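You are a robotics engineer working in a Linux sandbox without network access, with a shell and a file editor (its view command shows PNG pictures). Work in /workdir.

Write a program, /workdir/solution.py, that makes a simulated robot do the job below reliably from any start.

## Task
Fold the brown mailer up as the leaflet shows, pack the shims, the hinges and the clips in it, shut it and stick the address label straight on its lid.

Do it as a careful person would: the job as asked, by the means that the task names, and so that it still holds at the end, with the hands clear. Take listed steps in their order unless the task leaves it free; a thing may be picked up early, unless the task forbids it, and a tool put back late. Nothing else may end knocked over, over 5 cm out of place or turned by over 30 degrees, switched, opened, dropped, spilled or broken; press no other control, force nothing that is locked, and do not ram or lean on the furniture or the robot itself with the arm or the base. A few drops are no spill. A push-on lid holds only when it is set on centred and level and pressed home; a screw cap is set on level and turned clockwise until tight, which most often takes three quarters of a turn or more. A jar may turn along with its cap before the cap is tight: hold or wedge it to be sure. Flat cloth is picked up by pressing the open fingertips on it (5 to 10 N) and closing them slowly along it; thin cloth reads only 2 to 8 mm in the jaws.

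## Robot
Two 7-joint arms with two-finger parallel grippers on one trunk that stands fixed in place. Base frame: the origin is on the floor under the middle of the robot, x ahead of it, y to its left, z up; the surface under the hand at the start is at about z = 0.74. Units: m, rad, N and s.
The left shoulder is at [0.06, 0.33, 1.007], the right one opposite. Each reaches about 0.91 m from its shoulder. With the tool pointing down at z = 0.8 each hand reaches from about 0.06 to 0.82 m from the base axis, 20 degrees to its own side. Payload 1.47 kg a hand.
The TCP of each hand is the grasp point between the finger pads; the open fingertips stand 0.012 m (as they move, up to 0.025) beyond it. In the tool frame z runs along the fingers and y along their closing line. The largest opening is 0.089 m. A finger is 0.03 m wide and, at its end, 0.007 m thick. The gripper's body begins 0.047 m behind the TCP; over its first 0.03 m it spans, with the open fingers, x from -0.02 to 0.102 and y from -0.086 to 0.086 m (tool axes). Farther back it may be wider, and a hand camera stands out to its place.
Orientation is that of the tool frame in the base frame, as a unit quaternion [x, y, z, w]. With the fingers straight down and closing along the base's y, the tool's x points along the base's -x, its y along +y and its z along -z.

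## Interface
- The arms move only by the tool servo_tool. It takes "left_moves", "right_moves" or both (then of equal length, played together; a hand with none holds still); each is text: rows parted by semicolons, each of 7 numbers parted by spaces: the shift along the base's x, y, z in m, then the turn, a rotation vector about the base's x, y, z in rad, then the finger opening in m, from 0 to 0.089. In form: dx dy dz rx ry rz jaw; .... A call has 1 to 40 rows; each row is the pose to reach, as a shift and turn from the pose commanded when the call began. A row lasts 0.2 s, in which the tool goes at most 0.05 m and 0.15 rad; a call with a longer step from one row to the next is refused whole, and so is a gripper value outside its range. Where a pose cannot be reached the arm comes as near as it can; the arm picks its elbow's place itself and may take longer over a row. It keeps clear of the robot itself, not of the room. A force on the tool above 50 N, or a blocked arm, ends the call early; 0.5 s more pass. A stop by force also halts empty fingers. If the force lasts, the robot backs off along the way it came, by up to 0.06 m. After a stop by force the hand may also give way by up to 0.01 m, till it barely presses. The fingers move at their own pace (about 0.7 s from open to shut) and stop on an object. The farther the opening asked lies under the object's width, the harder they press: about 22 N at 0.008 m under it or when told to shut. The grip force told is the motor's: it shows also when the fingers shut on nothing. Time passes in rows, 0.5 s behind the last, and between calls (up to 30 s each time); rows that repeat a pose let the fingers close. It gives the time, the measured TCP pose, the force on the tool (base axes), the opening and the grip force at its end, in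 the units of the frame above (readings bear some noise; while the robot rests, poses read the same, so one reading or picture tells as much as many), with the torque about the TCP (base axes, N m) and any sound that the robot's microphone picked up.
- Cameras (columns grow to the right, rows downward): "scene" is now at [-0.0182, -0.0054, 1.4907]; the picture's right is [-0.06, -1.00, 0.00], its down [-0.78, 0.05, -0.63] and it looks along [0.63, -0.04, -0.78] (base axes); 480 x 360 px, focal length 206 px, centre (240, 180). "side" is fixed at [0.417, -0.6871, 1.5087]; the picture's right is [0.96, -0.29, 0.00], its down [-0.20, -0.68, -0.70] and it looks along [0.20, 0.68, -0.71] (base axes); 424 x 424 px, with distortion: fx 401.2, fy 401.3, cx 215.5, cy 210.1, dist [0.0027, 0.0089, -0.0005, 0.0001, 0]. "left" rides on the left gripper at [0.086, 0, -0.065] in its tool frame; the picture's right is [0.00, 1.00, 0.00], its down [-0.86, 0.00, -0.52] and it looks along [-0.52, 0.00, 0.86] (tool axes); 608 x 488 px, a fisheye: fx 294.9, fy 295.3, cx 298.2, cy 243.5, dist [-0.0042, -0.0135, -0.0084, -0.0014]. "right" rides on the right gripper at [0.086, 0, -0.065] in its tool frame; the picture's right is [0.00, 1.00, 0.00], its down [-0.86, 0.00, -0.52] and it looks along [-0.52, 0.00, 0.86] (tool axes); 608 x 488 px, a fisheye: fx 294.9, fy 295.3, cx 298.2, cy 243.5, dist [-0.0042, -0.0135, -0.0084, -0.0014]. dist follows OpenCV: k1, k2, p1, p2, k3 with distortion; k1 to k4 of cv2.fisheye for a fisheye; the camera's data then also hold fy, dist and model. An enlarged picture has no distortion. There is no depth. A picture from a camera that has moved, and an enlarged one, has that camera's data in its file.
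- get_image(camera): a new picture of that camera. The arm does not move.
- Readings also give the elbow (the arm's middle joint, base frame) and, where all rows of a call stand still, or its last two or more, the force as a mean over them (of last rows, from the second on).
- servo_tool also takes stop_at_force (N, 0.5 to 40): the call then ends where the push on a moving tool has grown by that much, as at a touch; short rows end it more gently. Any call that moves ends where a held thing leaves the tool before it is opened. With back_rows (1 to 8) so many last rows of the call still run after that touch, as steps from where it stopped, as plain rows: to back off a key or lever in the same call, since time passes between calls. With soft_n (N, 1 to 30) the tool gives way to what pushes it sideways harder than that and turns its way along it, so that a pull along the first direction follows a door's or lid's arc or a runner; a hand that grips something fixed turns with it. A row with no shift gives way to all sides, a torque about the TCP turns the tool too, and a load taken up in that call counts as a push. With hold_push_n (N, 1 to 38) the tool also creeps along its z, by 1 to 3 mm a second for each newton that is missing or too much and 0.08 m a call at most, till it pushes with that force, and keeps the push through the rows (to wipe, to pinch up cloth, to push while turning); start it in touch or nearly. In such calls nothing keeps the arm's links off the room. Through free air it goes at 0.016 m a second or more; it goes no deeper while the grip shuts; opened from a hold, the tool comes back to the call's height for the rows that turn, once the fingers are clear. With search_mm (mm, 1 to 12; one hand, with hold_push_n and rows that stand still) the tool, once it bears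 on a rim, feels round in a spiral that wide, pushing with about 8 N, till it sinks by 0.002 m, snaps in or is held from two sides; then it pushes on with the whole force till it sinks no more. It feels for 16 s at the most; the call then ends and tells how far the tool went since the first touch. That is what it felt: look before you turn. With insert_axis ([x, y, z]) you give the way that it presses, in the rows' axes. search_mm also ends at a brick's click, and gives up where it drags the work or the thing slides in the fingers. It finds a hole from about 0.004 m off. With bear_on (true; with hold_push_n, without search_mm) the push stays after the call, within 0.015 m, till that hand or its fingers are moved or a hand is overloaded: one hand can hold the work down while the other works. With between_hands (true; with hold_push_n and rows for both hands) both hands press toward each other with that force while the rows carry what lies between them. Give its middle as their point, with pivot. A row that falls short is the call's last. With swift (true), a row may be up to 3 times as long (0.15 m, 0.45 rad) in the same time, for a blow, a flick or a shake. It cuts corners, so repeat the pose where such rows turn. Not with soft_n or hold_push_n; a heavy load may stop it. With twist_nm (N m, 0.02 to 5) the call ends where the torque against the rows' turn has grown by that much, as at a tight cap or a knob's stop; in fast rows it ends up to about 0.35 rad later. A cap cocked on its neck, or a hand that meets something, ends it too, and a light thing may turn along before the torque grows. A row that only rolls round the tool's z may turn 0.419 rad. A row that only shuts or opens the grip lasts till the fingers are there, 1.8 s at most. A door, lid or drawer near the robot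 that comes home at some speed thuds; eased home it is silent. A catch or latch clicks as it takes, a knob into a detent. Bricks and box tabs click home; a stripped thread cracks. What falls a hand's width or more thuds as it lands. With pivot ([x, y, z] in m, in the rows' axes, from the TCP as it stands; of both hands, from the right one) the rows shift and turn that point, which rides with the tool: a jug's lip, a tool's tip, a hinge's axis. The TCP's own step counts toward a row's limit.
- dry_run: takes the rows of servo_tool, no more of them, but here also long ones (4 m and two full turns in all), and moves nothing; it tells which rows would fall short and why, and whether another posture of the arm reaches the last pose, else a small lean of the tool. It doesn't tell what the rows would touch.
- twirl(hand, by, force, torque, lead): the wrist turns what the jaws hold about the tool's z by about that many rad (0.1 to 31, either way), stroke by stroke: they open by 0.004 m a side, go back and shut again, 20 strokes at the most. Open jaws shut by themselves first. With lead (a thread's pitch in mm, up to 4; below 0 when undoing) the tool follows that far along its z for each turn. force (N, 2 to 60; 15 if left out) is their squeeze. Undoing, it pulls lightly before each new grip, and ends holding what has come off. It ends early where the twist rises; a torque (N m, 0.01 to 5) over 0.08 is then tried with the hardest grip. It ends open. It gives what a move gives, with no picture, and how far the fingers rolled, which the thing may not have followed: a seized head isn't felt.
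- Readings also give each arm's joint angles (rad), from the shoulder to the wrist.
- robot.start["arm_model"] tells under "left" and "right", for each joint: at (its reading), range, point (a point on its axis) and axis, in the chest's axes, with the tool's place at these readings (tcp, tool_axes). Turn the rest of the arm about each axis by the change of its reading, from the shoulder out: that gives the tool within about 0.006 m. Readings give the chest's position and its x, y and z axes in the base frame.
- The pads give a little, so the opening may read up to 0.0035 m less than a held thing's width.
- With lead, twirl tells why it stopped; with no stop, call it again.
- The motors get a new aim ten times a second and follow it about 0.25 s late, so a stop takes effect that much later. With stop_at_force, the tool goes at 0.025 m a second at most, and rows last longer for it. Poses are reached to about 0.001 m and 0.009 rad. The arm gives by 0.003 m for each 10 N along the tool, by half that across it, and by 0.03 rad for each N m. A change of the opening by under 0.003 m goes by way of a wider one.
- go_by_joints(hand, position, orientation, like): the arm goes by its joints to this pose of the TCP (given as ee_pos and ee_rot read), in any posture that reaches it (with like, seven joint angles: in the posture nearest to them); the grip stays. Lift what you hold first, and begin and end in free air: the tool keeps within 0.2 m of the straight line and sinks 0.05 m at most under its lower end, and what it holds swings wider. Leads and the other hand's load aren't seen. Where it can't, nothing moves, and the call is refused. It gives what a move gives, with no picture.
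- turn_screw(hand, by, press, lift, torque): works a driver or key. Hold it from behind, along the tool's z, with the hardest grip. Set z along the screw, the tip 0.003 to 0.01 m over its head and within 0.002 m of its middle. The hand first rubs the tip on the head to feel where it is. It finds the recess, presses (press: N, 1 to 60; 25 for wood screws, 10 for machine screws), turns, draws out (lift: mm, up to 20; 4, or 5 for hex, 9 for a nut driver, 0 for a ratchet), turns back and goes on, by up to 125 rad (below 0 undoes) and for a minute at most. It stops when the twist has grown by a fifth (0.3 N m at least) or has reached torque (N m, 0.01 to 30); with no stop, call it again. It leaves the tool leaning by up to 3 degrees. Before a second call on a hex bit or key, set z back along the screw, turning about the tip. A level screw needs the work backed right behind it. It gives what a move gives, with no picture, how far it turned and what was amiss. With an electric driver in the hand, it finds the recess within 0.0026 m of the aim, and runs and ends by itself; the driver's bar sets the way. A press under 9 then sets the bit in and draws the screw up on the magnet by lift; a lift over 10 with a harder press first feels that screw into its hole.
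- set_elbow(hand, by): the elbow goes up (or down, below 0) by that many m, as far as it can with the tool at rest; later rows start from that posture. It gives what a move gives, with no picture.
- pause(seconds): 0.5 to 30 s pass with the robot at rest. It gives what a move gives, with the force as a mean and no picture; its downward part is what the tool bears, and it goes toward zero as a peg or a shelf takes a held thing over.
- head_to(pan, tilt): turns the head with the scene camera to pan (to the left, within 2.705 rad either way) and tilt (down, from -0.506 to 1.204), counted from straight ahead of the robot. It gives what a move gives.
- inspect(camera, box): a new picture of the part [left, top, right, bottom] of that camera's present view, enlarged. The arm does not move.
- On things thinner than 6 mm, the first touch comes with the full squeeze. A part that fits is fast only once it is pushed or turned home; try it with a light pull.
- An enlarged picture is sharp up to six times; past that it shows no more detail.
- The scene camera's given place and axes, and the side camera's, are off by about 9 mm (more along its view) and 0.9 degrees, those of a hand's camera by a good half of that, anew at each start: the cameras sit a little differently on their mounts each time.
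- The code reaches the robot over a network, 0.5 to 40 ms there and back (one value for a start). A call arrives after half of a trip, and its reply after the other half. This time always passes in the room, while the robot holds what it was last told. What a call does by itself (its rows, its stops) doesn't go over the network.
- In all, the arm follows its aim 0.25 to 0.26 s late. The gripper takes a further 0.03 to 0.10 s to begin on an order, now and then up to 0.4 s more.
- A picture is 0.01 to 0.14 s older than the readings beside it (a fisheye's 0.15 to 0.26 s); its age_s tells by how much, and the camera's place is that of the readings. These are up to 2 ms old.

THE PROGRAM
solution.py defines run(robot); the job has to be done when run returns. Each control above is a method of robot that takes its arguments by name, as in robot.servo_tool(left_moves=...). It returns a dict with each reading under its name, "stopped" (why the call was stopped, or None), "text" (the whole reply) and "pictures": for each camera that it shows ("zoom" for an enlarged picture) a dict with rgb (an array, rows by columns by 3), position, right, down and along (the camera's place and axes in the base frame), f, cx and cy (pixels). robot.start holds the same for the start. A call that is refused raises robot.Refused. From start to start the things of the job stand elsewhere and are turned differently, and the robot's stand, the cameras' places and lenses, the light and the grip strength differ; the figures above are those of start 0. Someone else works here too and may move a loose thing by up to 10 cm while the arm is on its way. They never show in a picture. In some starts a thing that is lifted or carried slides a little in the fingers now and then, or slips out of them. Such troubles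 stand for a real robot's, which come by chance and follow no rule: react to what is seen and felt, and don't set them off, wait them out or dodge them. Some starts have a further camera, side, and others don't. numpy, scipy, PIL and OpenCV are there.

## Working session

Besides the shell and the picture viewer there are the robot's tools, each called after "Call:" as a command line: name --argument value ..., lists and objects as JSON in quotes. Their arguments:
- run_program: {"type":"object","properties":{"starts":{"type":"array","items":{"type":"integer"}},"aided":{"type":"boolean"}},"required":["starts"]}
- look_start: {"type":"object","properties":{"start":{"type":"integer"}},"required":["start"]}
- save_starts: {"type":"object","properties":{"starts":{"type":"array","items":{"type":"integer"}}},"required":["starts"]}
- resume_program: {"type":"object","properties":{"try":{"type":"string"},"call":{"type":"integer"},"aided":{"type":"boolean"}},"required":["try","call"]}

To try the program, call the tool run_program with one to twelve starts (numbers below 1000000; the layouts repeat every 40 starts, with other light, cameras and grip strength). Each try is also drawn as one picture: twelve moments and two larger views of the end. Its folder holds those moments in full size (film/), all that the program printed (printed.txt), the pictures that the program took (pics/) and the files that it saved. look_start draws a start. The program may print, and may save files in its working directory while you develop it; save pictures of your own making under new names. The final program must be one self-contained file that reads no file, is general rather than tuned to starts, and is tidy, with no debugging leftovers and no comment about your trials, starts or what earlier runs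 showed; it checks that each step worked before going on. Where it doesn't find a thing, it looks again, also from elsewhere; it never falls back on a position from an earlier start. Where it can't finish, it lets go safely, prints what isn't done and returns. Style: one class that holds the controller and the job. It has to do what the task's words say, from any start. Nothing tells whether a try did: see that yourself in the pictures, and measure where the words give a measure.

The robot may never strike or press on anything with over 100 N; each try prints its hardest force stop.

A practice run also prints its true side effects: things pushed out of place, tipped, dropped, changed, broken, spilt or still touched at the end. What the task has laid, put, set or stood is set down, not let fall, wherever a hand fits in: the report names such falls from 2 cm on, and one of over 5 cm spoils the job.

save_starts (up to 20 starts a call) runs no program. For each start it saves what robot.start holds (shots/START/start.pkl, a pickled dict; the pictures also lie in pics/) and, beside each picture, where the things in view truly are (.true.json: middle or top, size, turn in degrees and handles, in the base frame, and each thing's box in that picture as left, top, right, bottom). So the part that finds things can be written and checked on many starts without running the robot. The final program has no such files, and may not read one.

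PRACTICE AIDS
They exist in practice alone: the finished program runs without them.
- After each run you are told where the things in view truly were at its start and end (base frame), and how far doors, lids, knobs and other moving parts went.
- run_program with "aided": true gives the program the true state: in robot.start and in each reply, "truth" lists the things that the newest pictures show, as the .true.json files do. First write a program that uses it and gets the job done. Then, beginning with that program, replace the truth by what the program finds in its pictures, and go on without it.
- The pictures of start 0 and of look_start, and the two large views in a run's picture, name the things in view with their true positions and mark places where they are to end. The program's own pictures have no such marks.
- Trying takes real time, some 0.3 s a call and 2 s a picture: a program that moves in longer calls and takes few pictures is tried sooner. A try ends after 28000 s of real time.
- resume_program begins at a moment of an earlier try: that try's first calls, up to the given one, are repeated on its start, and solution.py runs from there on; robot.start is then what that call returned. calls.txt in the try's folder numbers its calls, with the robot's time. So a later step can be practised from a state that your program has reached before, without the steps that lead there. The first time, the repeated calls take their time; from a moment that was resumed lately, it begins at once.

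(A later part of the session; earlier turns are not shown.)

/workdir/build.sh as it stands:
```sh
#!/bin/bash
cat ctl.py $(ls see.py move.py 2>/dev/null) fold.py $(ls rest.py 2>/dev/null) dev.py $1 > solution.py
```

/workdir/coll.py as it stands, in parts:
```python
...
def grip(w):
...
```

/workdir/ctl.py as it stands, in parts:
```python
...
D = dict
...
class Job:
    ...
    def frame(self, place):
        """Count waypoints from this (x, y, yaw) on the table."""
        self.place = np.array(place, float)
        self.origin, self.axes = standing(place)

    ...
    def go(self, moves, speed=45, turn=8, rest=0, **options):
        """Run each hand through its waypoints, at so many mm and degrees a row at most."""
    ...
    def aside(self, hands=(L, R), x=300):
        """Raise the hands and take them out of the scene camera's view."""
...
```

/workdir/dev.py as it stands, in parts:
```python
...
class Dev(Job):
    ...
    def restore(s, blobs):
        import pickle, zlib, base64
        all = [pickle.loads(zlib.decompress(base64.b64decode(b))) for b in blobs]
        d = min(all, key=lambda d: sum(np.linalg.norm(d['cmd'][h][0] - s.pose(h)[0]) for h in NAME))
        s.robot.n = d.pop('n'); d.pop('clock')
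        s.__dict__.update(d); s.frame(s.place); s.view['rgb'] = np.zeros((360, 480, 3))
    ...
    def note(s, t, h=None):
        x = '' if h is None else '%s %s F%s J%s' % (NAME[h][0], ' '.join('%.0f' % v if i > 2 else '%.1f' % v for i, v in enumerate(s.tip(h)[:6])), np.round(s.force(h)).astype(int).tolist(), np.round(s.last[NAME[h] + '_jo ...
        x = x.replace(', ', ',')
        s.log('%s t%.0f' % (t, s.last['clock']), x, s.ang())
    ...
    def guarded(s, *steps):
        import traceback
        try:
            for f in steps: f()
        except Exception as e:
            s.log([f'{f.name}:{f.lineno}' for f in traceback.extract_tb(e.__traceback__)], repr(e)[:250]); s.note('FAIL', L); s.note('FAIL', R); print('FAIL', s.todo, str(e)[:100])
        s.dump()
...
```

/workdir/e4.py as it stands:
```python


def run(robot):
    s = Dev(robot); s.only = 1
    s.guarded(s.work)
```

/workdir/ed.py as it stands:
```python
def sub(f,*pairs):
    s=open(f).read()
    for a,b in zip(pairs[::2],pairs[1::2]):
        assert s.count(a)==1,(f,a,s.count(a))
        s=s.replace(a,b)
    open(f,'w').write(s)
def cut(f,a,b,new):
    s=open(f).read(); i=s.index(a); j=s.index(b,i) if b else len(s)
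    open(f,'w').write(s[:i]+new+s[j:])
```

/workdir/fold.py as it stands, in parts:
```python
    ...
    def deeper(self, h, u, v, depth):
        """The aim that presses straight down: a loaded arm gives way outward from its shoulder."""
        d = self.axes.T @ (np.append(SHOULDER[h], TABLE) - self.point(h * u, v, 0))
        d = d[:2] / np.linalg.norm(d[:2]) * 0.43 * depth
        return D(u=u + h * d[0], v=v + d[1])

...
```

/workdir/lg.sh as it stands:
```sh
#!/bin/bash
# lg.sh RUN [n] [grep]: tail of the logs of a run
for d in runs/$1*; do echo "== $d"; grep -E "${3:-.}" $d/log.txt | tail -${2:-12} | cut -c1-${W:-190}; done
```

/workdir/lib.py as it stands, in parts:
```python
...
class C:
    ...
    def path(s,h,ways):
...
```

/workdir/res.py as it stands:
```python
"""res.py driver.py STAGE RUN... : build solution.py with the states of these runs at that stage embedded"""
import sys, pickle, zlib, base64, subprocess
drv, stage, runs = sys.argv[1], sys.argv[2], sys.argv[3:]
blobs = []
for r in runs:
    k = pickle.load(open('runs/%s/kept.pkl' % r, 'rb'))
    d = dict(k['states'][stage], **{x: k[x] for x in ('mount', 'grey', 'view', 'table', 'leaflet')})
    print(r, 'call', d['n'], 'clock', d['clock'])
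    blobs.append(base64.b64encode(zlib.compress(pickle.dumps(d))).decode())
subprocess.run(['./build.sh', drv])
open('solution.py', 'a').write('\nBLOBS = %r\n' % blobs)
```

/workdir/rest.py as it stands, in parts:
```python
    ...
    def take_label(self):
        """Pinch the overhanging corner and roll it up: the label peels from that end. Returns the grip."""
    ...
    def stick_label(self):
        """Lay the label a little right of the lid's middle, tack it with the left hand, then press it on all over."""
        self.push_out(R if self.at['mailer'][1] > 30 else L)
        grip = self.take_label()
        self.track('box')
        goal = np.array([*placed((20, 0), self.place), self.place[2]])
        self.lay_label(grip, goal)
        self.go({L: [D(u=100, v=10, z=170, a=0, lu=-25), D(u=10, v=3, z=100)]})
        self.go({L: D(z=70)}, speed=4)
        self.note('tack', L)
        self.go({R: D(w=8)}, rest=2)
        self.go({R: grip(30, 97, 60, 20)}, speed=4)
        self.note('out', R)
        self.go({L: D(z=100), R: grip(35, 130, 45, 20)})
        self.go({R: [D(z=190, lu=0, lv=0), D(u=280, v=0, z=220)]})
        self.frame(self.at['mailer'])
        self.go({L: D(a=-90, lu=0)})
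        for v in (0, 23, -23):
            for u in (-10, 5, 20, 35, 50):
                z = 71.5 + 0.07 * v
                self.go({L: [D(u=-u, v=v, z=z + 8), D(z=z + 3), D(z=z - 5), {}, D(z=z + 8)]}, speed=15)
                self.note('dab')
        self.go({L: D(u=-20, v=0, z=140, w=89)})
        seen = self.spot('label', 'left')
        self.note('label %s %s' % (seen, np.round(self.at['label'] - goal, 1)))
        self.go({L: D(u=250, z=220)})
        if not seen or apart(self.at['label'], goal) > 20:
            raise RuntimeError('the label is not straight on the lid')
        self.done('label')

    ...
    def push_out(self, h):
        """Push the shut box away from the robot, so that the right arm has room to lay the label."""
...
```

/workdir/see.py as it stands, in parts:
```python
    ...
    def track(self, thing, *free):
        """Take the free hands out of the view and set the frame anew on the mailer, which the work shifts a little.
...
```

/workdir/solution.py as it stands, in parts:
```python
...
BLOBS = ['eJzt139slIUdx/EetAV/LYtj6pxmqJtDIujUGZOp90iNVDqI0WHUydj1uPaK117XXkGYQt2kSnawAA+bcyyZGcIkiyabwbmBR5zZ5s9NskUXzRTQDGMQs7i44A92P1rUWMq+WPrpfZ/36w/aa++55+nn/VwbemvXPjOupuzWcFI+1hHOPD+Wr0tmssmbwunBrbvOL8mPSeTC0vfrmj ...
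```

Call:
resume_program --try "090_start78" --call 307 --aided true

```text
start 78: the program ran to its end; ended at 541 s after 50 calls; force stops 0; side effects: parcel label is still touched; picture: runs/094_start78/film.png
truly, at the start (base frame, m): brown mailer middle [0.526, -0.04, 0.741], turned -42.0 degrees; shims middle [0.52, 0.428, 0.748], turned -48.0 degrees; brown mailer inside top [0.529, -0.037, 0.743], turned -42.0 degrees; hinges middle [0.808, 0.237, 0.748], turned 78.0 degrees; clips middle [0.707, 0.327, 0.748], turned -107.0 degrees; address label middle [0.501, -0.403, 0.815], turned -89.0 degrees; brown mailer front wall middle [0.465, -0.108, 0.741], turned to 0.0 degrees (shut 90.0, open 0.0); brown mailer left front ear middle [0.377, -0.027, 0.741], turned to -0.0 degrees (shut 90.0, open 0.0); brown mailer right front ear middle [0.555, -0.187, 0.741], turned to -0.0 degrees (shut 90.0, open 0.0); brown mailer left outer wall middle [0.426, 0.05, 0.741], turned to -0.0 degrees (shut 90.0, open 0.0); brown mailer right outer wall middle [0.626, -0.13, 0.741], turned to -0.0 degrees (shut 90.0, open 0.0); brown mailer left wall top middle [0.397, 0.076, 0.741], turned to -0.0 degrees (shut 90.0, open 0.0); brown mailer back wall middle [0.587, 0.028, 0.741], turned to -0.0 degrees (shut 90.0, open 0.0); brown mailer right wall top middle [0.655, -0.157, 0.741], turned to 0.0 degrees (shut 90.0, open 0.0); brown mailer left inner wall middle [0.368, 0.102, 0.741], turned to -0.0 degrees (shut 90.0, open 0.0); brown mailer left back ear middle [0.497, 0.107, 0.741], turned to 0.0 degrees (shut 90.0, open 0.0)
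truly, at the end (base frame, m): brown mailer middle [0.568, -0.01, 0.741], turned -98.0 degrees; brown mailer inside top [0.572, -0.011, 0.743], turned -98.0 degrees; address label middle [0.557, -0.032, 0.831], turned -97.0 degrees; brown mailer lid middle [0.569, -0.011, 0.811], turned to 91.9 degrees (shut 90.0, open 0.0); brown mailer right wall top middle [0.555, -0.105, 0.814], turned to 86.1 degrees (shut 90.0, open 0.0); brown mailer right front ear middle [0.524, -0.1, 0.777], turned to 89.5 degrees (shut 90.0, open 0.0); brown mailer right lid wing middle [0.558, -0.097, 0.785], turned to 89.2 degrees (shut 90.0, open 0.0); brown mailer left wall top middle [0.581, 0.084, 0.814], turned to 89.8 degrees (shut 90.0, open 0.0); brown mailer right inner wall middle [0.555, -0.101, 0.779], turned to 93.3 degrees (shut 90.0, open 0.0); brown mailer front wall middle [0.512, -0.003, 0.777], turned to 88.9 degrees (shut 90.0, open 0.0); brown mailer tuck flap middle [0.516, -0.003, 0.776], turned to 87.7 degrees (shut 90.0, open 0.0); brown mailer right outer wall middle [0.554, -0.108, 0.778], turned to 89.6 degrees (shut 90.0, open 0.0); brown mailer back wall middle [0.623, -0.018, 0.778], turned to 90.5 degrees (shut 90.0, open 0.0); brown mailer left inner wall middle [0.581, 0.08, 0.778], turned to 89.6 degrees (shut 90.0, open 0.0); brown mailer left outer wall middle [0.582, 0.087, 0.778], turned to 89.6 degrees (shut 90.0, open 0.0); label feeder middle [0.549, -0.402, 0.777], turned -89.0 degrees
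truly, parts that move: brown mailer front wall turns from 90 (shut) to 0 (open) degrees: 0 at the start, 0 to 89 on the way, 88.9 at the end; brown mailer left front ear turns from 90 (shut) to 0 (open) degrees: -0 at the start, -0 to 89.5 on the way, 89.5 at the end; brown mailer right front ear turns from 90 (shut) to 0 (open) degrees: -0 at the start, -0 to 89.5 on the way, 89.5 at the end; brown mailer left outer wall turns from 90 (shut) to 0 (open) degrees: -0 at the start, -0 to 89.6 on the way, 89.6 at the end; brown mailer right outer wall turns from 90 (shut) to 0 (open) degrees: -0 at the start, -0 to 89.6 on the way, 89.6 at the end; brown mailer left wall top turns from 90 (shut) to 0 (open) degrees: -0 at the start, -0 to 89.9 on the way, 89.8 at the end; brown mailer back wall turns from 90 (shut) to 0 (open) degrees: -0 at the start, -0 to 90.6 on the way, 90.5 at the end; brown mailer right wall top turns from 90 (shut) to 0 (open) degrees: 0 at the start, 0 to 86.2 on the way, 86.1 at the end
```

```bash
cd /workdir; ./lg.sh 094 24 '^(laid|T|   !)' | sed -E 's/ t[0-9]+ / /; s/ J\[[^]]*\]//' | cut -c1-130
```

```text
== runs/094_start78
laid [-2.2 -2.6  0.1] r 52.8 -21.7 87.0 70 -22 61 F[0,0,0] b(-0,-1 y-0 t0) label [23, 1, 84] y1 t8
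T pull untacked r 51.8 -25.3 87.2 70 -22 61 F[0,0,0] b(-0,-1 y-0 t0) label [22, -3, 84] y1 t8
T back r 52.1 -21.3 87.1 70 -22 61 F[0,0,0] b(-0,-1 y-0 t0) label [23, 1, 84] y1 t8
T tack l 9.4 5.5 75.5 -0 -25 -0 F[1,-3,6] b(-0,-1 y-0 t0) label [23, 1, 84] y1 t14
T off r 52.0 -21.3 87.3 70 -22 61 F[0,0,0] b(-0,-1 y-0 t0) label [23, 1, 84] y1 t14
T pull r 51.6 -25.3 87.6 70 -22 61 F[0,0,0] b(0,-3 y-0 t0) label [22, -3, 85] y1 t9
T pull r 51.2 -28.9 87.6 70 -22 61 F[0,0,0] b(0,-3 y-0 t0) label [22, -6, 84] y1 t9
T pull r 51.8 -33.1 86.5 70 -22 61 F[0,0,0] b(0,-3 y-0 t0) label [22, -10, 84] y1 t8
T lift r 51.7 -33.0 91.8 70 -22 61 F[0,0,0] b(0,-3 y-0 t0) label [22, -11, 86] y1 t13
T lift r 52.4 -33.0 96.5 70 -22 61 F[0,0,0] b(0,-3 y-0 t0) label [23, -11, 89] y1 t17
T lift r 52.8 -32.7 101.6 70 -22 61 F[0,0,0] b(0,-3 y-0 t0) label [23, -11, 91] y1 t22
```

```bash
cd /workdir; cat > e8.py <<'EOF'

def run(robot):
    s = Dev(robot); s.only = 1; s.restore(BLOBS)
    def f():
        s.push_out(L); grip = s.take_label(); s.track('box')
        s.go({R: grip(0, 220, 0, 20), L: D(u=230, v=10, z=170, a=-90, lu=0, lv=0, w=0, ox=0, oy=0)})
        at = lambda z, lean=75: (lambda g: D(g, v=g['v'] - 42))(grip(0, z, lean, 20))
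        s.go({R: at(140)}); s.go({R: [at(100), at(85), at(75)]}, speed=8); s.note('T laid', R)
        s.last = s.robot.pause(seconds=2)
        def pull(t):
            for k in range(2):
                s.go({R: D(dv=-3)}, speed=2, rest=2); s.note('T pull ' + t, R)
        pull('touch')
        s.go({R: at(75)}, speed=2); s.note('T back', R)
        s.go({L: [D(u=100, v=-25, z=170, a=0, lu=-25), D(u=10, z=100)]})
        for depth in (3, 7, 12):
            for u in (-10, 20):
                s.go({L: [D(u=-u, v=-32, z=80), D(z=74), D(z=73 - depth), {}, {}]}, speed=8); s.note('T dab', L)
                s.go({L: D(z=85)}, speed=8)
            s.note('T off', R)
            pull('%d' % depth)
        s.go({R: D(dz=8)}, speed=2, rest=2); s.note('T lift', R)
        s.go({R: D(dz=8)}, speed=2, rest=2); s.note('T lift', R)
    s.guarded(f)
EOF
python3 res.py e8.py stick_label 090_start78
```

```text
090_start78 call 307 clock 478.2
```

Call:
resume_program --try "090_start78" --call 307 --aided true

```text
start 78: the program ran to its end; ended at 564 s after 61 calls; force stops 0; side effects: parcel label is still touched; picture: runs/095_start78/film.png
truly, at the start (base frame, m): brown mailer middle [0.526, -0.04, 0.741], turned -42.0 degrees; shims middle [0.52, 0.428, 0.748], turned -48.0 degrees; brown mailer inside top [0.529, -0.037, 0.743], turned -42.0 degrees; hinges middle [0.808, 0.237, 0.748], turned 78.0 degrees; clips middle [0.707, 0.327, 0.748], turned -107.0 degrees; address label middle [0.501, -0.403, 0.815], turned -89.0 degrees; brown mailer front wall middle [0.465, -0.108, 0.741], turned to 0.0 degrees (shut 90.0, open 0.0); brown mailer left front ear middle [0.377, -0.027, 0.741], turned to -0.0 degrees (shut 90.0, open 0.0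); brown mailer right front ear middle [0.555, -0.187, 0.741], turned to -0.0 degrees (shut 90.0, open 0.0); brown mailer left outer wall middle [0.426, 0.05, 0.741], turned to -0.0 degrees (shut 90.0, open 0.0); brown mailer right outer wall middle [0.626, -0.13, 0.741], turned to -0.0 degrees (shut 90.0, open 0.0); brown mailer left wall top middle [0.397, 0.076, 0.741], turned to -0.0 degrees (shut 90.0, open 0.0); brown mailer back wall middle [0.587, 0.028, 0.741], turned to -0.0 degrees (shut 90.0, open 0.0); brown mailer right wall top middle [0.655, -0.157, 0.741], turned to 0.0 degrees (shut 90.0, open 0.0); brown mailer left inner wall middle [0.368, 0.102, 0.741], turned to -0.0 degrees (shut 90.0, open 0.0); brown mailer left back ear middle [0.497, 0.107, 0.741], turned to 0.0 degrees (shut 90.0, open 0.0)
truly, at the end (base frame, m): brown mailer middle [0.553, -0.008, 0.741], turned -98.0 degrees; clips middle [0.556, -0.013, 0.783], turned -98.0 degrees; address label middle [0.51, -0.024, 0.828], turned -99.0 degrees; brown mailer lid middle [0.553, -0.008, 0.818], turned to 84.4 degrees (shut 90.0, open 0.0); brown mailer tuck flap middle [0.5, -0.001, 0.79], turned to 94.7 degrees (shut 90.0, open 0.0); brown mailer front wall middle [0.497, 0.0, 0.777], turned to 88.8 degrees (shut 90.0, open 0.0); brown mailer right front ear middle [0.508, -0.098, 0.777], turned to 89.5 degrees (shut 90.0, open 0.0); brown mailer right wall top middle [0.539, -0.103, 0.814], turned to 86.1 degrees (shut 90.0, open 0.0); brown mailer right lid wing middle [0.539, -0.095, 0.791], turned to 89.1 degrees (shut 90.0, open 0.0); brown mailer back wall middle [0.607, -0.016, 0.778], turned to 90.8 degrees (shut 90.0, open 0.0); brown mailer right inner wall middle [0.54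, -0.099, 0.779], turned to 93.3 degrees (shut 90.0, open 0.0); brown mailer right outer wall middle [0.539, -0.106, 0.778], turned to 89.6 degrees (shut 90.0, open 0.0); brown mailer left wall top middle [0.566, 0.086, 0.814], turned to 89.8 degrees (shut 90.0, open 0.0); brown mailer left lid wing middle [0.564, 0.078, 0.791], turned to 89.1 degrees (shut 90.0, open 0.0); brown mailer left inner wall middle [0.566, 0.082, 0.778], turned to 89.6 degrees (shut 90.0, open 0.0); brown mailer left front ear middle [0.535, 0.09, 0.777], turned to 89.5 degrees (shut 90.0, open 0.0)
truly, parts that move: brown mailer front wall turns from 90 (shut) to 0 (open) degrees: 0 at the start, 0 to 89 on the way, 88.8 at the end; brown mailer left front ear turns from 90 (shut) to 0 (open) degrees: -0 at the start, -0 to 89.5 on the way, 89.5 at the end; brown mailer right front ear turns from 90 (shut) to 0 (open) degrees: -0 at the start, -0 to 89.5 on the way, 89.5 at the end; brown mailer left outer wall turns from 90 (shut) to 0 (open) degrees: -0 at the start, -0 to 89.6 on the way, 89.6 at the end; brown mailer right outer wall turns from 90 (shut) to 0 (open) degrees: -0 at the start, -0 to 89.6 on the way, 89.6 at the end; brown mailer left wall top turns from 90 (shut) to 0 (open) degrees: -0 at the start, -0 to 89.9 on the way, 89.8 at the end; brown mailer back wall turns from 90 (shut) to 0 (open) degrees: -0 at the start, -0 to 90.8 on the way, 90.8 at the end; brown mailer right wall top turns from 90 (shut) to 0 (open) degrees: 0 at the start, 0 to 86.2 on the way, 86.1 at the end
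```

```bash
cd /workdir; ./lg.sh 095 34 '^(laid|T|   !)' | sed -E 's/ t[0-9]+ / /; s/ J\[[^]]*\]//' | cut -c1-130
```

```text
== runs/095_start78
T laid r 52.6 -63.7 76.3 70 -25 71 F[2,-2,3] b(0,-1 y-0 t0) label [22, -42, 76] y-0 t3
T pull touch r 52.8 -65.3 76.6 71 -25 71 F[0,2,3] b(0,-2 y-0 t0) label [22, -44, 77] y-0 t1
T pull touch r 52.2 -67.9 76.6 70 -25 71 F[0,2,3] b(-0,-6 y-0 t0) label [22, -46, 77] y-0 t1
T back r 51.8 -64.4 76.6 70 -26 71 F[0,-2,4] b(-1,-3 y1 t0) label [21, -43, 77] y-0 t1
T dab l 10.4 -31.5 75.2 0 -25 -0 F[2,-4,9] b(-1,-2 y1 t0) label [22, -42, 77] y-0 t1
T dab l -20.1 -31.7 75.1 -0 -25 -0 F[2,-4,9] b(-1,-2 y1 t0) label [22, -42, 77] y-0 t2
T off r 52.0 -63.7 76.6 70 -26 71 F[-1,-1,4] b(-1,-2 y1 t0) label [22, -42, 77] y-0 t2
T pull 3 r 52.0 -64.5 76.4 70 -25 71 F[0,2,5] b(-1,-3 y1 t0) label [22, -43, 76] y-1 t2
T pull 3 r 52.8 -67.5 76.5 71 -25 71 F[-1,2,4] b(-0,-6 y-0 t0) label [22, -46, 76] y-1 t2
T dab l 9.3 -30.9 73.9 -0 -25 -0 F[2,-5,12] b(1,-5 y-0 t0) label [22, -46, 76] y-1 t2
T dab l -19.4 -30.8 74.0 -0 -25 -0 F[2,-5,12] b(1,-5 y-0 t0) label [22, -46, 76] y-1 t2
T off r 52.9 -67.6 76.5 71 -25 71 F[0,2,4] b(1,-5 y-0 t0) label [22, -46, 76] y-1 t2
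T pull 7 r 53.0 -70.5 76.7 71 -25 71 F[0,2,3] b(-0,-8 y-0 t0) label [23, -49, 76] y-1 t2
T pull 7 r 52.8 -73.7 76.7 71 -25 71 F[0,3,4] b(0,-11 y-0 t0) label [22, -51, 76] y-1 t2
T dab l 9.3 -30.2 73.7 -0 -25 0 F[4,-10,21] b(0,-11 y-0 t0) label [22, -51, 76] y-1 t2
T dab l -20.2 -31.4 73.8 -0 -25 -0 F[5,-8,18] b(0,-11 y-0 t0) label [22, -51, 76] y-1 t2
T off r 52.9 -73.9 76.6 71 -25 71 F[0,1,3] b(0,-11 y-0 t0) label [22, -52, 76] y-1 t2
T pull 12 r 52.8 -77.2 76.5 71 -25 71 F[0,3,4] b(1,-14 y-0 t0) label [23, -55, 76] y-1 t2
T pull 12 r 52.8 -79.8 76.5 71 -25 71 F[0,3,5] b(1,-16 y-0 t0) label [23, -57, 76] y-1 t2
T lift r 52.3 -81.0 82.8 70 -25 71 F[0,0,-1] b(0,-19 y-0 t0) label [22, -59, 82] y-1 t5
T lift r 52.0 -81.1 90.6 70 -25 71 F[0,0,-1] b(-1,-19 y-0 t0) label [21, -59, 88] y-1 t10
```

```bash
cd /workdir && cat > tmp/p92.py <<'EOF'
import sys; sys.path.insert(0, '.')
from ed import *
cut('rest.py', "        self.go({L: D(z=100), R: grip(35, 130, 45, 20)})", "        self.go({L: D(u=-20, v=0, z=140, w=89)})",
'''        self.go({L: D(z=100), R: grip(35, 130, 45, 20)})
        self.go({L: D(u=150, z=130, a=-90, lu=0), R: grip(35, 230, 20, 20)})
        self.aside((R,))
        self.frame(self.at['mailer'])
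        for v, u in itertools.product((0, 23, -23), (10, -5, -20, -35, -50)):
            top = 73.5 + 0.035 * v
            self.go({L: [D(u=u, v=v, z=top + 8), D(z=top + 1), D(self.deeper(L, u, v, 9), z=top - 9), {}, {},
                         D(u=u, v=v, z=top + 1), D(z=top + 8)]}, speed=15)
''')
sub('rest.py', "D(u=150, z=130, a=-90, lu=0)", "D(u=100, z=130, a=-90, lu=0)")
EOF
python3 tmp/p92.py && ./build.sh e4.py
```

```text
(no output)
```

Call:
run_program --starts '[88,58,59,60,63,64,65,67,68,69,70,74]' --aided true

```text
start 88: the program ran to its end; ended at 590 s after 403 calls; force stops 0; side effects: parcel label is still touched; picture: runs/096_start88/film.png
truly, at the start (base frame, m): brown mailer middle [0.492, -0.065, 0.741], turned -65.0 degrees; shims middle [0.452, 0.266, 0.748], turned -97.0 degrees; brown mailer inside top [0.496, -0.063, 0.743], turned -65.0 degrees; hinges middle [0.697, 0.167, 0.748], turned -179.0 degrees; clips middle [0.614, 0.341, 0.748], turned -85.0 degrees; address label middle [0.476, -0.381, 0.815], turned -125.0 degrees; brown mailer left inner wall middle [0.403, 0.128, 0.741], turned to 0.0 degrees (shut 90.0, open 0.0); brown mailer left wall top middle [0.419, 0.093, 0.741], turned to 0.0 degrees (shut 90.0, open 0.0); brown mailer left back ear middle [0.524, 0.081, 0.741], turned to 0.0 degrees (shut 90.0, open 0.0); brown mailer left outer wall middle [0.436, 0.057, 0.741], turned to -0.0 degrees (shut 90.0, open 0.0); brown mailer left lid wing middle [0.609, 0.114, 0.741], turned to 0.0 degrees (shut 90.0, open 0.0); brown mailer right front ear middle [0.46, -0.211, 0.741], turned to -0.0 degrees (shut 90.0, open 0.0); brown mailer front wall middle [0.409, -0.103, 0.741],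 turned to 0.0 degrees (shut 90.0, open 0.0); brown mailer right outer wall middle [0.548, -0.187, 0.741], turned to -0.0 degrees (shut 90.0, open 0.0); brown mailer right wall top middle [0.565, -0.223, 0.741], turned to 0.0 degrees (shut 90.0, open 0.0); brown mailer right inner wall middle [0.581, -0.258, 0.741], turned to 0.0 degrees (shut 90.0, open 0.0)
truly, at the end (base frame, m): brown mailer middle [0.572, 0.003, 0.741], turned -95.0 degrees; shims middle [0.575, 0.003, 0.751], turned -96.0 degrees; brown mailer inside top [0.576, 0.003, 0.743], turned -95.0 degrees; hinges middle [0.576, -0.001, 0.767], turned 85.0 degrees; clips middle [0.576, 0.005, 0.783], turned -95.0 degrees; address label middle [0.521, -0.114, 0.916], turned -52.0 degrees; brown mailer right wall top middle [0.564, -0.092, 0.814], turned to 84.0 degrees (shut 90.0, open 0.0); brown mailer right lid wing middle [0.566, -0.084, 0.785], turned to 89.2 degrees (shut 90.0, open 0.0); brown mailer left wall top middle [0.581, 0.098, 0.813], turned to 90.8 degrees (shut 90.0, open 0.0); brown mailer right front ear middle [0.533, -0.089, 0.777], turned to 89.5 degrees (shut 90.0, open 0.0); brown mailer right inner wall middle [0.564, -0.088, 0.779], turned to 95.3 degrees (shut 90.0, open 0.0); brown mailer right outer wall middle [0.564, -0.095, 0.778], turned to 89.6 degrees (shut 90.0, open 0.0); brown mailer lid middle [0.573, 0.003, 0.811], turned to 91.4 degrees (shut 90.0, open 0.0); brown mailer right back ear middle [0.594, -0.094, 0.776], turned to 89.5 degrees (shut 90.0, open 0.0); brown mailer left outer wall middle [0.581, 0.101, 0.778], turned to 89.6 degrees (shut 90.0, open 0.0); brown mailer left lid wing middle [0.582, 0.09, 0.785], turned to 89.2 degrees (shut 90.0, open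 0.0)
truly, parts that move: brown mailer left inner wall turns from 90 (shut) to 0 (open) degrees: 0 at the start, 0 to 109.4 on the way, 88.7 at the end; brown mailer left wall top turns from 90 (shut) to 0 (open) degrees: 0 at the start, -0.5 to 98.5 on the way, 90.8 at the end; brown mailer left back ear turns from 90 (shut) to 0 (open) degrees: 0 at the start, -20.6 to 164.3 on the way, 89.5 at the end; brown mailer left outer wall turns from 90 (shut) to 0 (open) degrees: -0 at the start, -0 to 90.3 on the way, 89.6 at the end; brown mailer left lid wing turns from 90 (shut) to 0 (open) degrees: 0 at the start, -2.8 to 172 on the way, 89.2 at the end; brown mailer right front ear turns from 90 (shut) to 0 (open) degrees: -0 at the start, -16.1 to 170.3 on the way, 89.5 at the end; brown mailer front wall turns from 90 (shut) to 0 (open) degrees: 0 at the start, -0.1 to 146.7 on the way, 88.9 at the end; brown mailer right outer wall turns from 90 (shut) to 0 (open) degrees: -0 at the start, -0 to 90.3 on the way, 89.6 at the end
FAIL ['label'] the arm does not get where it should

start 58: the program ran to its end; ended at 500 s after 333 calls; force stops 0; side effects: none; picture: runs/096_start58/film.png
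truly, at the start (base frame, m): brown mailer middle [0.423, 0.008, 0.741], turned -90.0 degrees; shims middle [0.444, 0.41, 0.748], turned -65.0 degrees; brown mailer inside top [0.427, 0.008, 0.743], turned -90.0 degrees; hinges middle [0.704, 0.233, 0.748], turned 51.0 degrees; clips middle [0.583, 0.41, 0.748], turned -8.0 degrees; address label middle [0.473, -0.404, 0.815], turned -70.0 degrees; brown mailer left inner wall middle [0.423, 0.221, 0.741], turned to 0.0 degrees (shut 90.0, open 0.0); brown mailer left wall top middle [0.423, 0.182, 0.741], turned to 0.0 degrees (shut 90.0, open 0.0); brown mailer left outer wall middle [0.423, 0.143, 0.741], turned to -0.0 degrees (shut 90.0, open 0.0); brown mailer left back ear middle [0.513, 0.128, 0.741], turned to 0.0 degrees (shut 90.0, open 0.0); brown mailer right front ear middle [0.333, -0.111, 0.741], turned to -0.0 degrees (shut 90.0, open 0.0); brown mailer right outer wall middle [0.423, -0.126, 0.741], turned to -0.0 degrees (shut 90.0, open 0.0); brown mailer right wall top middle [0.423, -0.165, 0.741], turned to 0.0 degrees (shut 90.0, open 0.0); brown mailer left front ear middle [0.333, 0.128, 0.741], turned to -0.0 degrees (shut 90.0, open 0.0); brown mailer front wall middle [0.332, 0.008, 0.741], turned to -0.0 degrees (shut 90.0, open 0.0); brown mailer right inner wall middle [0.423, -0.204, 0.741], turned to 0.0 degrees (shut 90.0, open 0.0)
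truly, at the end (base frame, m): brown mailer middle [0.496, 0.015, 0.741], turned -88.0 degrees; shims middle [0.502, 0.015, 0.751], turned -89.0 degrees; brown mailer inside top [0.5, 0.016, 0.743], turned -88.0 degrees; hinges middle [0.502, 0.013, 0.767], turned 92.0 degrees; clips middle [0.498, 0.015, 0.783], turned -88.0 degrees; address label middle [0.473, -0.404, 0.815], turned -70.0 degrees; brown mailer right wall top middle [0.499, -0.08, 0.814], turned to 85.2 degrees (shut 90.0, open 0.0); brown mailer right lid wing middle [0.502, -0.072, 0.785], turned to 89.2 degrees (shut 90.0, open 0.0); brown mailer right outer wall middle [0.499, -0.083, 0.778], turned to 89.6 degrees (shut 90.0, open 0.0); brown mailer right inner wall middle [0.499, -0.076, 0.779], turned to 94.2 degrees (shut 90.0, open 0.0); brown mailer right front ear middle [0.468, -0.081, 0.776], turned to 89.5 degrees (shut 90.0, open 0.0); brown mailer right back ear middle [0.53, -0.079, 0.776], turned to 89.5 degrees (shut 90.0, open 0.0); brown mailer lid middle [0.497, 0.016, 0.811], turned to 92.3 degrees (shut 90.0, open 0.0); brown mailer back wall middle [0.551, 0.017, 0.778], turned to 90.2 degrees (shut 90.0, open 0.0); brown mailer tuck flap middle [0.444, 0.014, 0.776], turned to 87.3 degrees (shut 90.0, open 0.0); brown mailer front wall middle [0.44, 0.014, 0.777], turned to 89.2 degrees (shut 90.0, open 0.0)
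truly, parts that move: brown mailer left inner wall turns from 90 (shut) to 0 (open) degrees: 0 at the start, 0 to 109.8 on the way, 89.5 at the end; brown mailer left wall top turns from 90 (shut) to 0 (open) degrees: 0 at the start, -0.5 to 98.7 on the way, 89.8 at the end; brown mailer left outer wall turns from 90 (shut) to 0 (open) degrees: -0 at the start, -0 to 90.3 on the way, 89.6 at the end; brown mailer left back ear turns from 90 (shut) to 0 (open) degrees: 0 at the start, -21.7 to 163 on the way, 89.5 at the end; brown mailer right front ear turns from 90 (shut) to 0 (open) degrees: -0 at the start, -30.5 to 170.7 on the way, 89.5 at the end; brown mailer right outer wall turns from 90 (shut) to 0 (open) degrees: -0 at the start, -0.1 to 90.3 on the way, 89.6 at the end; brown mailer right wall top turns from 90 (shut) to 0 (open) degrees: 0 at the start, -0.6 to 98 on the way, 85.2 at the end; brown mailer left front ear turns from 90 (shut) to 0 (open) degrees: -0 at the start, -13.6 to 165.7 on the way, 89.5 at the end
FAIL ['shut', 'label'] the arm does not get where it should

start 59: the program ran to its end; ended at 577 s after 376 calls; force stops 0; side effects: none; picture: runs/096_start59/film.png
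truly, at the start (base frame, m): brown mailer middle [0.471, -0.008, 0.741], turned -90.0 degrees; shims middle [0.579, 0.34, 0.748], turned 70.0 degrees; brown mailer inside top [0.475, -0.008, 0.743], turned -90.0 degrees; hinges middle [0.742, 0.163, 0.748], turned 141.0 degrees; clips middle [0.712, 0.313, 0.748], turned 168.0 degrees; address label middle [0.628, -0.415, 0.815], turned -99.0 degrees; brown mailer right outer wall middle [0.47, -0.143, 0.741], turned to -0.0 degrees (shut 90.0, open 0.0); brown mailer right front ear middle [0.38, -0.127, 0.741], turned to -0.0 degrees (shut 90.0, open 0.0); brown mailer right wall top middle [0.47, -0.182, 0.741], turned to 0.0 degrees (shut 90.0, open 0.0); brown mailer left inner wall middle [0.473, 0.204, 0.741], turned to 0.0 degrees (shut 90.0, open 0.0); brown mailer right back ear middle [0.56, -0.129, 0.741], turned to 0.0 degrees (shut 90.0, open 0.0); brown mailer right inner wall middle [0.469, -0.221, 0.741], turned to 0.0 degrees (shut 90.0, open 0.0); brown mailer front wall middle [0.38, -0.007, 0.741], turned to -0.0 degrees (shut 90.0, open 0.0); brown mailer left wall top middle [0.473, 0.166, 0.741], turned to 0.0 degrees (shut 90.0, open 0.0); brown mailer back wall middle [0.563, -0.009, 0.741], turned to -0.0 degrees (shut 90.0, open 0.0); brown mailer left outer wall middle [0.472, 0.126, 0.741], turned to -0.0 degrees (shut 90.0, open 0.0)
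truly, at the end (base frame, m): brown mailer middle [0.572, -0.01, 0.741], turned -96.0 degrees; shims middle [0.573, -0.012, 0.751], turned 84.0 degrees; brown mailer inside top [0.576, -0.01, 0.743], turned -96.0 degrees; hinges middle [0.574, -0.014, 0.767], turned 84.0 degrees; clips middle [0.573, -0.012, 0.783], turned 84.0 degrees; address label middle [0.573, -0.03, 0.813], turned -95.0 degrees; brown mailer left wall top middle [0.582, 0.085, 0.814], turned to 88.8 degrees (shut 90.0, open 0.0); brown mailer left outer wall middle [0.582, 0.088, 0.778], turned to 89.6 degrees (shut 90.0, open 0.0); brown mailer left lid wing middle [0.585, 0.077, 0.785], turned to 89.2 degrees (shut 90.0, open 0.0); brown mailer left inner wall middle [0.581, 0.081, 0.778], turned to 90.6 degrees (shut 90.0, open 0.0); brown mailer left back ear middle [0.613, 0.081, 0.776], turned to 89.5 degrees (shut 90.0, open 0.0); brown mailer left front ear middle [0.551, 0.088, 0.776], turned to 89.5 degrees (shut 90.0, open 0.0); brown mailer lid middle [0.574, -0.01, 0.811], turned to 93.1 degrees (shut 90.0, open 0.0); brown mailer back wall middle [0.627, -0.016, 0.778], turned to 89.4 degrees (shut 90.0, open 0.0); brown mailer tuck flap middle [0.52, -0.004, 0.776], turned to 86.4 degrees (shut 90.0, open 0.0); brown mailer front wall middle [0.516, -0.004, 0.777], turned to 89.2 degrees (shut 90.0, open 0.0)
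truly, parts that move: brown mailer right outer wall turns from 90 (shut) to 0 (open) degrees: -0 at the start, -0 to 90.3 on the way, 89.6 at the end; brown mailer right front ear turns from 90 (shut) to 0 (open) degrees: -0 at the start, -33.8 to 171.2 on the way, 89.5 at the end; brown mailer right wall top turns from 90 (shut) to 0 (open) degrees: 0 at the start, -0.5 to 98.1 on the way, 85 at the end; brown mailer left inner wall turns from 90 (shut) to 0 (open) degrees: 0 at the start, 0 to 107.4 on the way, 90.6 at the end; brown mailer right back ear turns from 90 (shut) to 0 (open) degrees: 0 at the start, -16.5 to 163.1 on the way, 89.5 at the end; brown mailer right inner wall turns from 90 (shut) to 0 (open) degrees: 0 at the start, -0.4 to 109.8 on the way, 94.4 at the end; brown mailer front wall turns from 90 (shut) to 0 (open) degrees: -0 at the start, -0 to 151.7 on the way, 89.2 at the end; brown mailer left wall top turns from 90 (shut) to 0 (open) degrees: 0 at the start, -0.4 to 98.1 on the way, 88.8 at the end

start 60: the program ran to its end; ended at 630 s after 425 calls; force stops 0; side effects: none; picture: runs/096_start60/film.png
truly, at the start (base frame, m): brown mailer middle [0.506, -0.119, 0.741], turned -85.0 degrees; shims middle [0.475, 0.315, 0.748], turned 165.0 degrees; brown mailer inside top [0.51, -0.119, 0.743], turned -85.0 degrees; hinges middle [0.391, 0.177, 0.748], turned 113.0 degrees; clips middle [0.668, 0.223, 0.748], turned -160.0 degrees; address label middle [0.451, -0.438, 0.815], turned -119.0 degrees; brown mailer left inner wall middle [0.489, 0.092, 0.741], turned to 0.0 degrees (shut 90.0, open 0.0); brown mailer left wall top middle [0.492, 0.054, 0.741], turned to 0.0 degrees (shut 90.0,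 open 0.0); brown mailer right front ear middle [0.427, -0.246, 0.741], turned to -0.0 degrees (shut 90.0, open 0.0); brown mailer front wall middle [0.415, -0.127, 0.741], turned to 0.0 degrees (shut 90.0, open 0.0); brown mailer left outer wall middle [0.495, 0.015, 0.741], turned to -0.0 degrees (shut 90.0, open 0.0); brown mailer right outer wall middle [0.518, -0.253, 0.741], turned to -0.0 degrees (shut 90.0, open 0.0); brown mailer left back ear middle [0.586, 0.007, 0.741], turned to 0.0 degrees (shut 90.0, open 0.0); brown mailer right wall top middle [0.521, -0.293, 0.741], turned to 0.0 degrees (shut 90.0, open 0.0); brown mailer left front ear middle [0.407, -0.008, 0.741], turned to -0.0 degrees (shut 90.0, open 0.0); brown mailer right inner wall middle [0.524, -0.331, 0.741], turned to 0.0 degrees (shut 90.0, open 0.0)
truly, at the end (base frame, m): brown mailer middle [0.57, -0.018, 0.741], turned -98.0 degrees; shims middle [0.574, -0.019, 0.751], turned 83.0 degrees; brown mailer inside top [0.574, -0.018, 0.743], turned -98.0 degrees; hinges middle [0.573, -0.02, 0.767], turned 83.0 degrees; clips middle [0.574, -0.022, 0.783], turned 82.0 degrees; address label middle [0.568, -0.038, 0.813], turned -96.0 degrees; brown mailer left wall top middle [0.583, 0.076, 0.814], turned to 90.2 degrees (shut 90.0, open 0.0); brown mailer left outer wall middle [0.584, 0.08, 0.778], turned to 89.6 degrees (shut 90.0, open 0.0); brown mailer left lid wing middle [0.585, 0.068, 0.785], turned to 89.2 degrees (shut 90.0, open 0.0); brown mailer left inner wall middle [0.583, 0.073, 0.778], turned to 89.2 degrees (shut 90.0, open 0.0); brown mailer left front ear middle [0.552, 0.081, 0.776], turned to 89.5 degrees (shut 90.0, open 0.0); brown mailer left back ear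 middle [0.613, 0.072, 0.776], turned to 89.5 degrees (shut 90.0, open 0.0); brown mailer lid middle [0.571, -0.018, 0.811], turned to 91.9 degrees (shut 90.0, open 0.0); brown mailer back wall middle [0.625, -0.025, 0.778], turned to 90.6 degrees (shut 90.0, open 0.0); brown mailer tuck flap middle [0.518, -0.011, 0.776], turned to 87.7 degrees (shut 90.0, open 0.0); brown mailer front wall middle [0.515, -0.01, 0.777], turned to 89.2 degrees (shut 90.0, open 0.0)
truly, parts that move: brown mailer left inner wall turns from 90 (shut) to 0 (open) degrees: 0 at the start, 0 to 109.7 on the way, 89.2 at the end; brown mailer left wall top turns from 90 (shut) to 0 (open) degrees: 0 at the start, -0.5 to 98.3 on the way, 90.2 at the end; brown mailer right front ear turns from 90 (shut) to 0 (open) degrees: -0 at the start, -34.9 to 171.3 on the way, 89.5 at the end; brown mailer front wall turns from 90 (shut) to 0 (open) degrees: 0 at the start, 0 to 152.1 on the way, 89.2 at the end; brown mailer left outer wall turns from 90 (shut) to 0 (open) degrees: -0 at the start, -0 to 90.3 on the way, 89.6 at the end; brown mailer right outer wall turns from 90 (shut) to 0 (open) degrees: -0 at the start, -0 to 90.3 on the way, 89.6 at the end; brown mailer left back ear turns from 90 (shut) to 0 (open) degrees: 0 at the start, -15.3 to 162.5 on the way, 89.5 at the end; brown mailer right wall top turns from 90 (shut) to 0 (open) degrees: 0 at the start, -0.5 to 97.7 on the way, 87.5 at the end

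start 63: the program ran to its end; ended at 611 s after 403 calls; force stops 0; side effects: none; picture: runs/096_start63/film.png
truly, at the start (base frame, m): brown mailer middle [0.429, 0.035, 0.741], turned -90.0 degrees; shims middle [0.511, 0.351, 0.748], turned 167.0 degrees; brown mailer inside top [0.433, 0.035, 0.743], turned -90.0 degrees; hinges middle [0.698, 0.302, 0.748], turned -134.0 degrees; clips middle [0.517, 0.516, 0.748], turned 129.0 degrees; address label middle [0.498, -0.362, 0.815], turned -84.0 degrees; brown mailer right outer wall middle [0.428, -0.099, 0.741], turned to -0.0 degrees (shut 90.0, open 0.0); brown mailer right back ear middle [0.518, -0.085, 0.741], turned to 0.0 degrees (shut 90.0, open 0.0); brown mailer back wall middle [0.521, 0.035, 0.741], turned to -0.0 degrees (shut 90.0, open 0.0); brown mailer right wall top middle [0.428, -0.139, 0.741], turned to 0.0 degrees (shut 90.0, open 0.0); brown mailer right front ear middle [0.338, -0.084, 0.741], turned to -0.0 degrees (shut 90.0, open 0.0); brown mailer left inner wall middle [0.431, 0.248, 0.741], turned to 0.0 degrees (shut 90.0, open 0.0); brown mailer front wall middle [0.338, 0.036, 0.741], turned to -0.0 degrees (shut 90.0, open 0.0); brown mailer right inner wall middle [0.427, -0.177, 0.741], turned to 0.0 degrees (shut 90.0, open 0.0); brown mailer right lid wing middle [0.609, -0.08, 0.741], turned to 0.0 degrees (shut 90.0, open 0.0); brown mailer left wall top middle [0.43, 0.209, 0.741], turned to 0.0 degrees (shut 90.0, open 0.0)
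truly, at the end (base frame, m): brown mailer middle [0.57, 0.06, 0.741], turned -77.0 degrees; shims middle [0.572, 0.06, 0.751], turned 104.0 degrees; brown mailer inside top [0.574, 0.06, 0.743], turned -77.0 degrees; hinges middle [0.573, 0.059, 0.767], turned -77.0 degrees; clips middle [0.571, 0.06, 0.783], turned 103.0 degrees; address label middle [0.576, 0.038, 0.813], turned -76.0 degrees; brown mailer left wall top middle [0.549, 0.152, 0.814], turned to 90.3 degrees (shut 90.0, open 0.0); brown mailer left outer wall middle [0.548, 0.156, 0.778], turned to 89.6 degrees (shut 90.0, open 0.0); brown mailer left lid wing middle [0.555, 0.146, 0.785], turned to 89.2 degrees (shut 90.0, open 0.0); brown mailer left inner wall middle [0.55, 0.149, 0.778], turned to 89.1 degrees (shut 90.0, open 0.0); brown mailer left back ear middle [0.579, 0.159, 0.776], turned to 89.5 degrees (shut 90.0, open 0.0); brown mailer left front ear middle [0.518, 0.145, 0.776], turned to 89.5 degrees (shut 90.0, open 0.0); brown mailer lid middle [0.572, 0.06, 0.811], turned to 93.1 degrees (shut 90.0, open 0.0); brown mailer back wall middle [0.624, 0.072, 0.778], turned to 89.4 degrees (shut 90.0, open 0.0); brown mailer tuck flap middle [0.519, 0.048, 0.776], turned to 86.4 degrees (shut 90.0, open 0.0); brown mailer front wall middle [0.515, 0.047, 0.777], turned to 89.2 degrees (shut 90.0, open 0.0)
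truly, parts that move: brown mailer right outer wall turns from 90 (shut) to 0 (open) degrees: -0 at the start, -0.1 to 90.3 on the way, 89.6 at the end; brown mailer right back ear turns from 90 (shut) to 0 (open) degrees: 0 at the start, -22.6 to 165.1 on the way, 89.5 at the end; brown mailer back wall turns from 90 (shut) to 0 (open) degrees: -0 at the start, -0 to 148.1 on the way, 89.4 at the end; brown mailer right wall top turns from 90 (shut) to 0 (open) degrees: 0 at the start, -0.5 to 98 on the way, 85.4 at the end; brown mailer right front ear turns from 90 (shut) to 0 (open) degrees: -0 at the start, -28.9 to 172 on the way, 89.5 at the end; brown mailer left inner wall turns from 90 (shut) to 0 (open) degrees: 0 at the start, 0 to 109.4 on the way, 89.1 at the end; brown mailer front wall turns from 90 (shut) to 0 (open) degrees: -0 at the start, -0 to 150.6 on the way, 89.2 at the end; brown mailer right inner wall turns from 90 (shut) to 0 (open) degrees: 0 at the start, 0 to 109.1 on the way, 94 at the end

start 64: the program ran to its end; ended at 464 s after 308 calls; force stops 0; side effects: parcel right side is still touched; parcel right inner is still touched; picture: runs/096_start64/film.png
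truly, at the start (base frame, m): brown mailer middle [0.579, -0.105, 0.741], turned -57.0 degrees; shims middle [0.505, 0.238, 0.748], turned 135.0 degrees; brown mailer inside top [0.583, -0.103, 0.743], turned -57.0 degrees; hinges middle [0.598, 0.386, 0.748], turned -114.0 degrees; clips middle [0.722, 0.357, 0.748], turned -172.0 degrees; address label middle [0.523, -0.455, 0.815], turned -87.0 degrees; brown mailer front wall middle [0.503, -0.155, 0.741], turned to 0.0 degrees (shut 90.0, open 0.0); brown mailer left front ear middle [0.438, -0.054, 0.741], turned to -0.0 degrees (shut 90.0, open 0.0); brown mailer right front ear middle [0.57, -0.254, 0.741], turned to -0.0 degrees (shut 90.0, open 0.0); brown mailer left outer wall middle [0.505, 0.008, 0.741], turned to -0.0 degrees (shut 90.0, open 0.0); brown mailer left inner wall middle [0.462, 0.073, 0.741], turned to -0.0 degrees (shut 90.0, open 0.0); brown mailer left wall top middle [0.484, 0.04, 0.741], turned to -0.0 degrees (shut 90.0, open 0.0); brown mailer right outer wall middle [0.653, -0.217, 0.741], turned to -0.0 degrees (shut 90.0, open 0.0); brown mailer back wall middle [0.656, -0.054, 0.741], turned to -0.0 degrees (shut 90.0, open 0.0); brown mailer left back ear middle [0.589, 0.045, 0.741], turned to 0.0 degrees (shut 90.0, open 0.0); brown mailer right wall top middle [0.675, -0.25, 0.741], turned to 0.0 degrees (shut 90.0, open 0.0)
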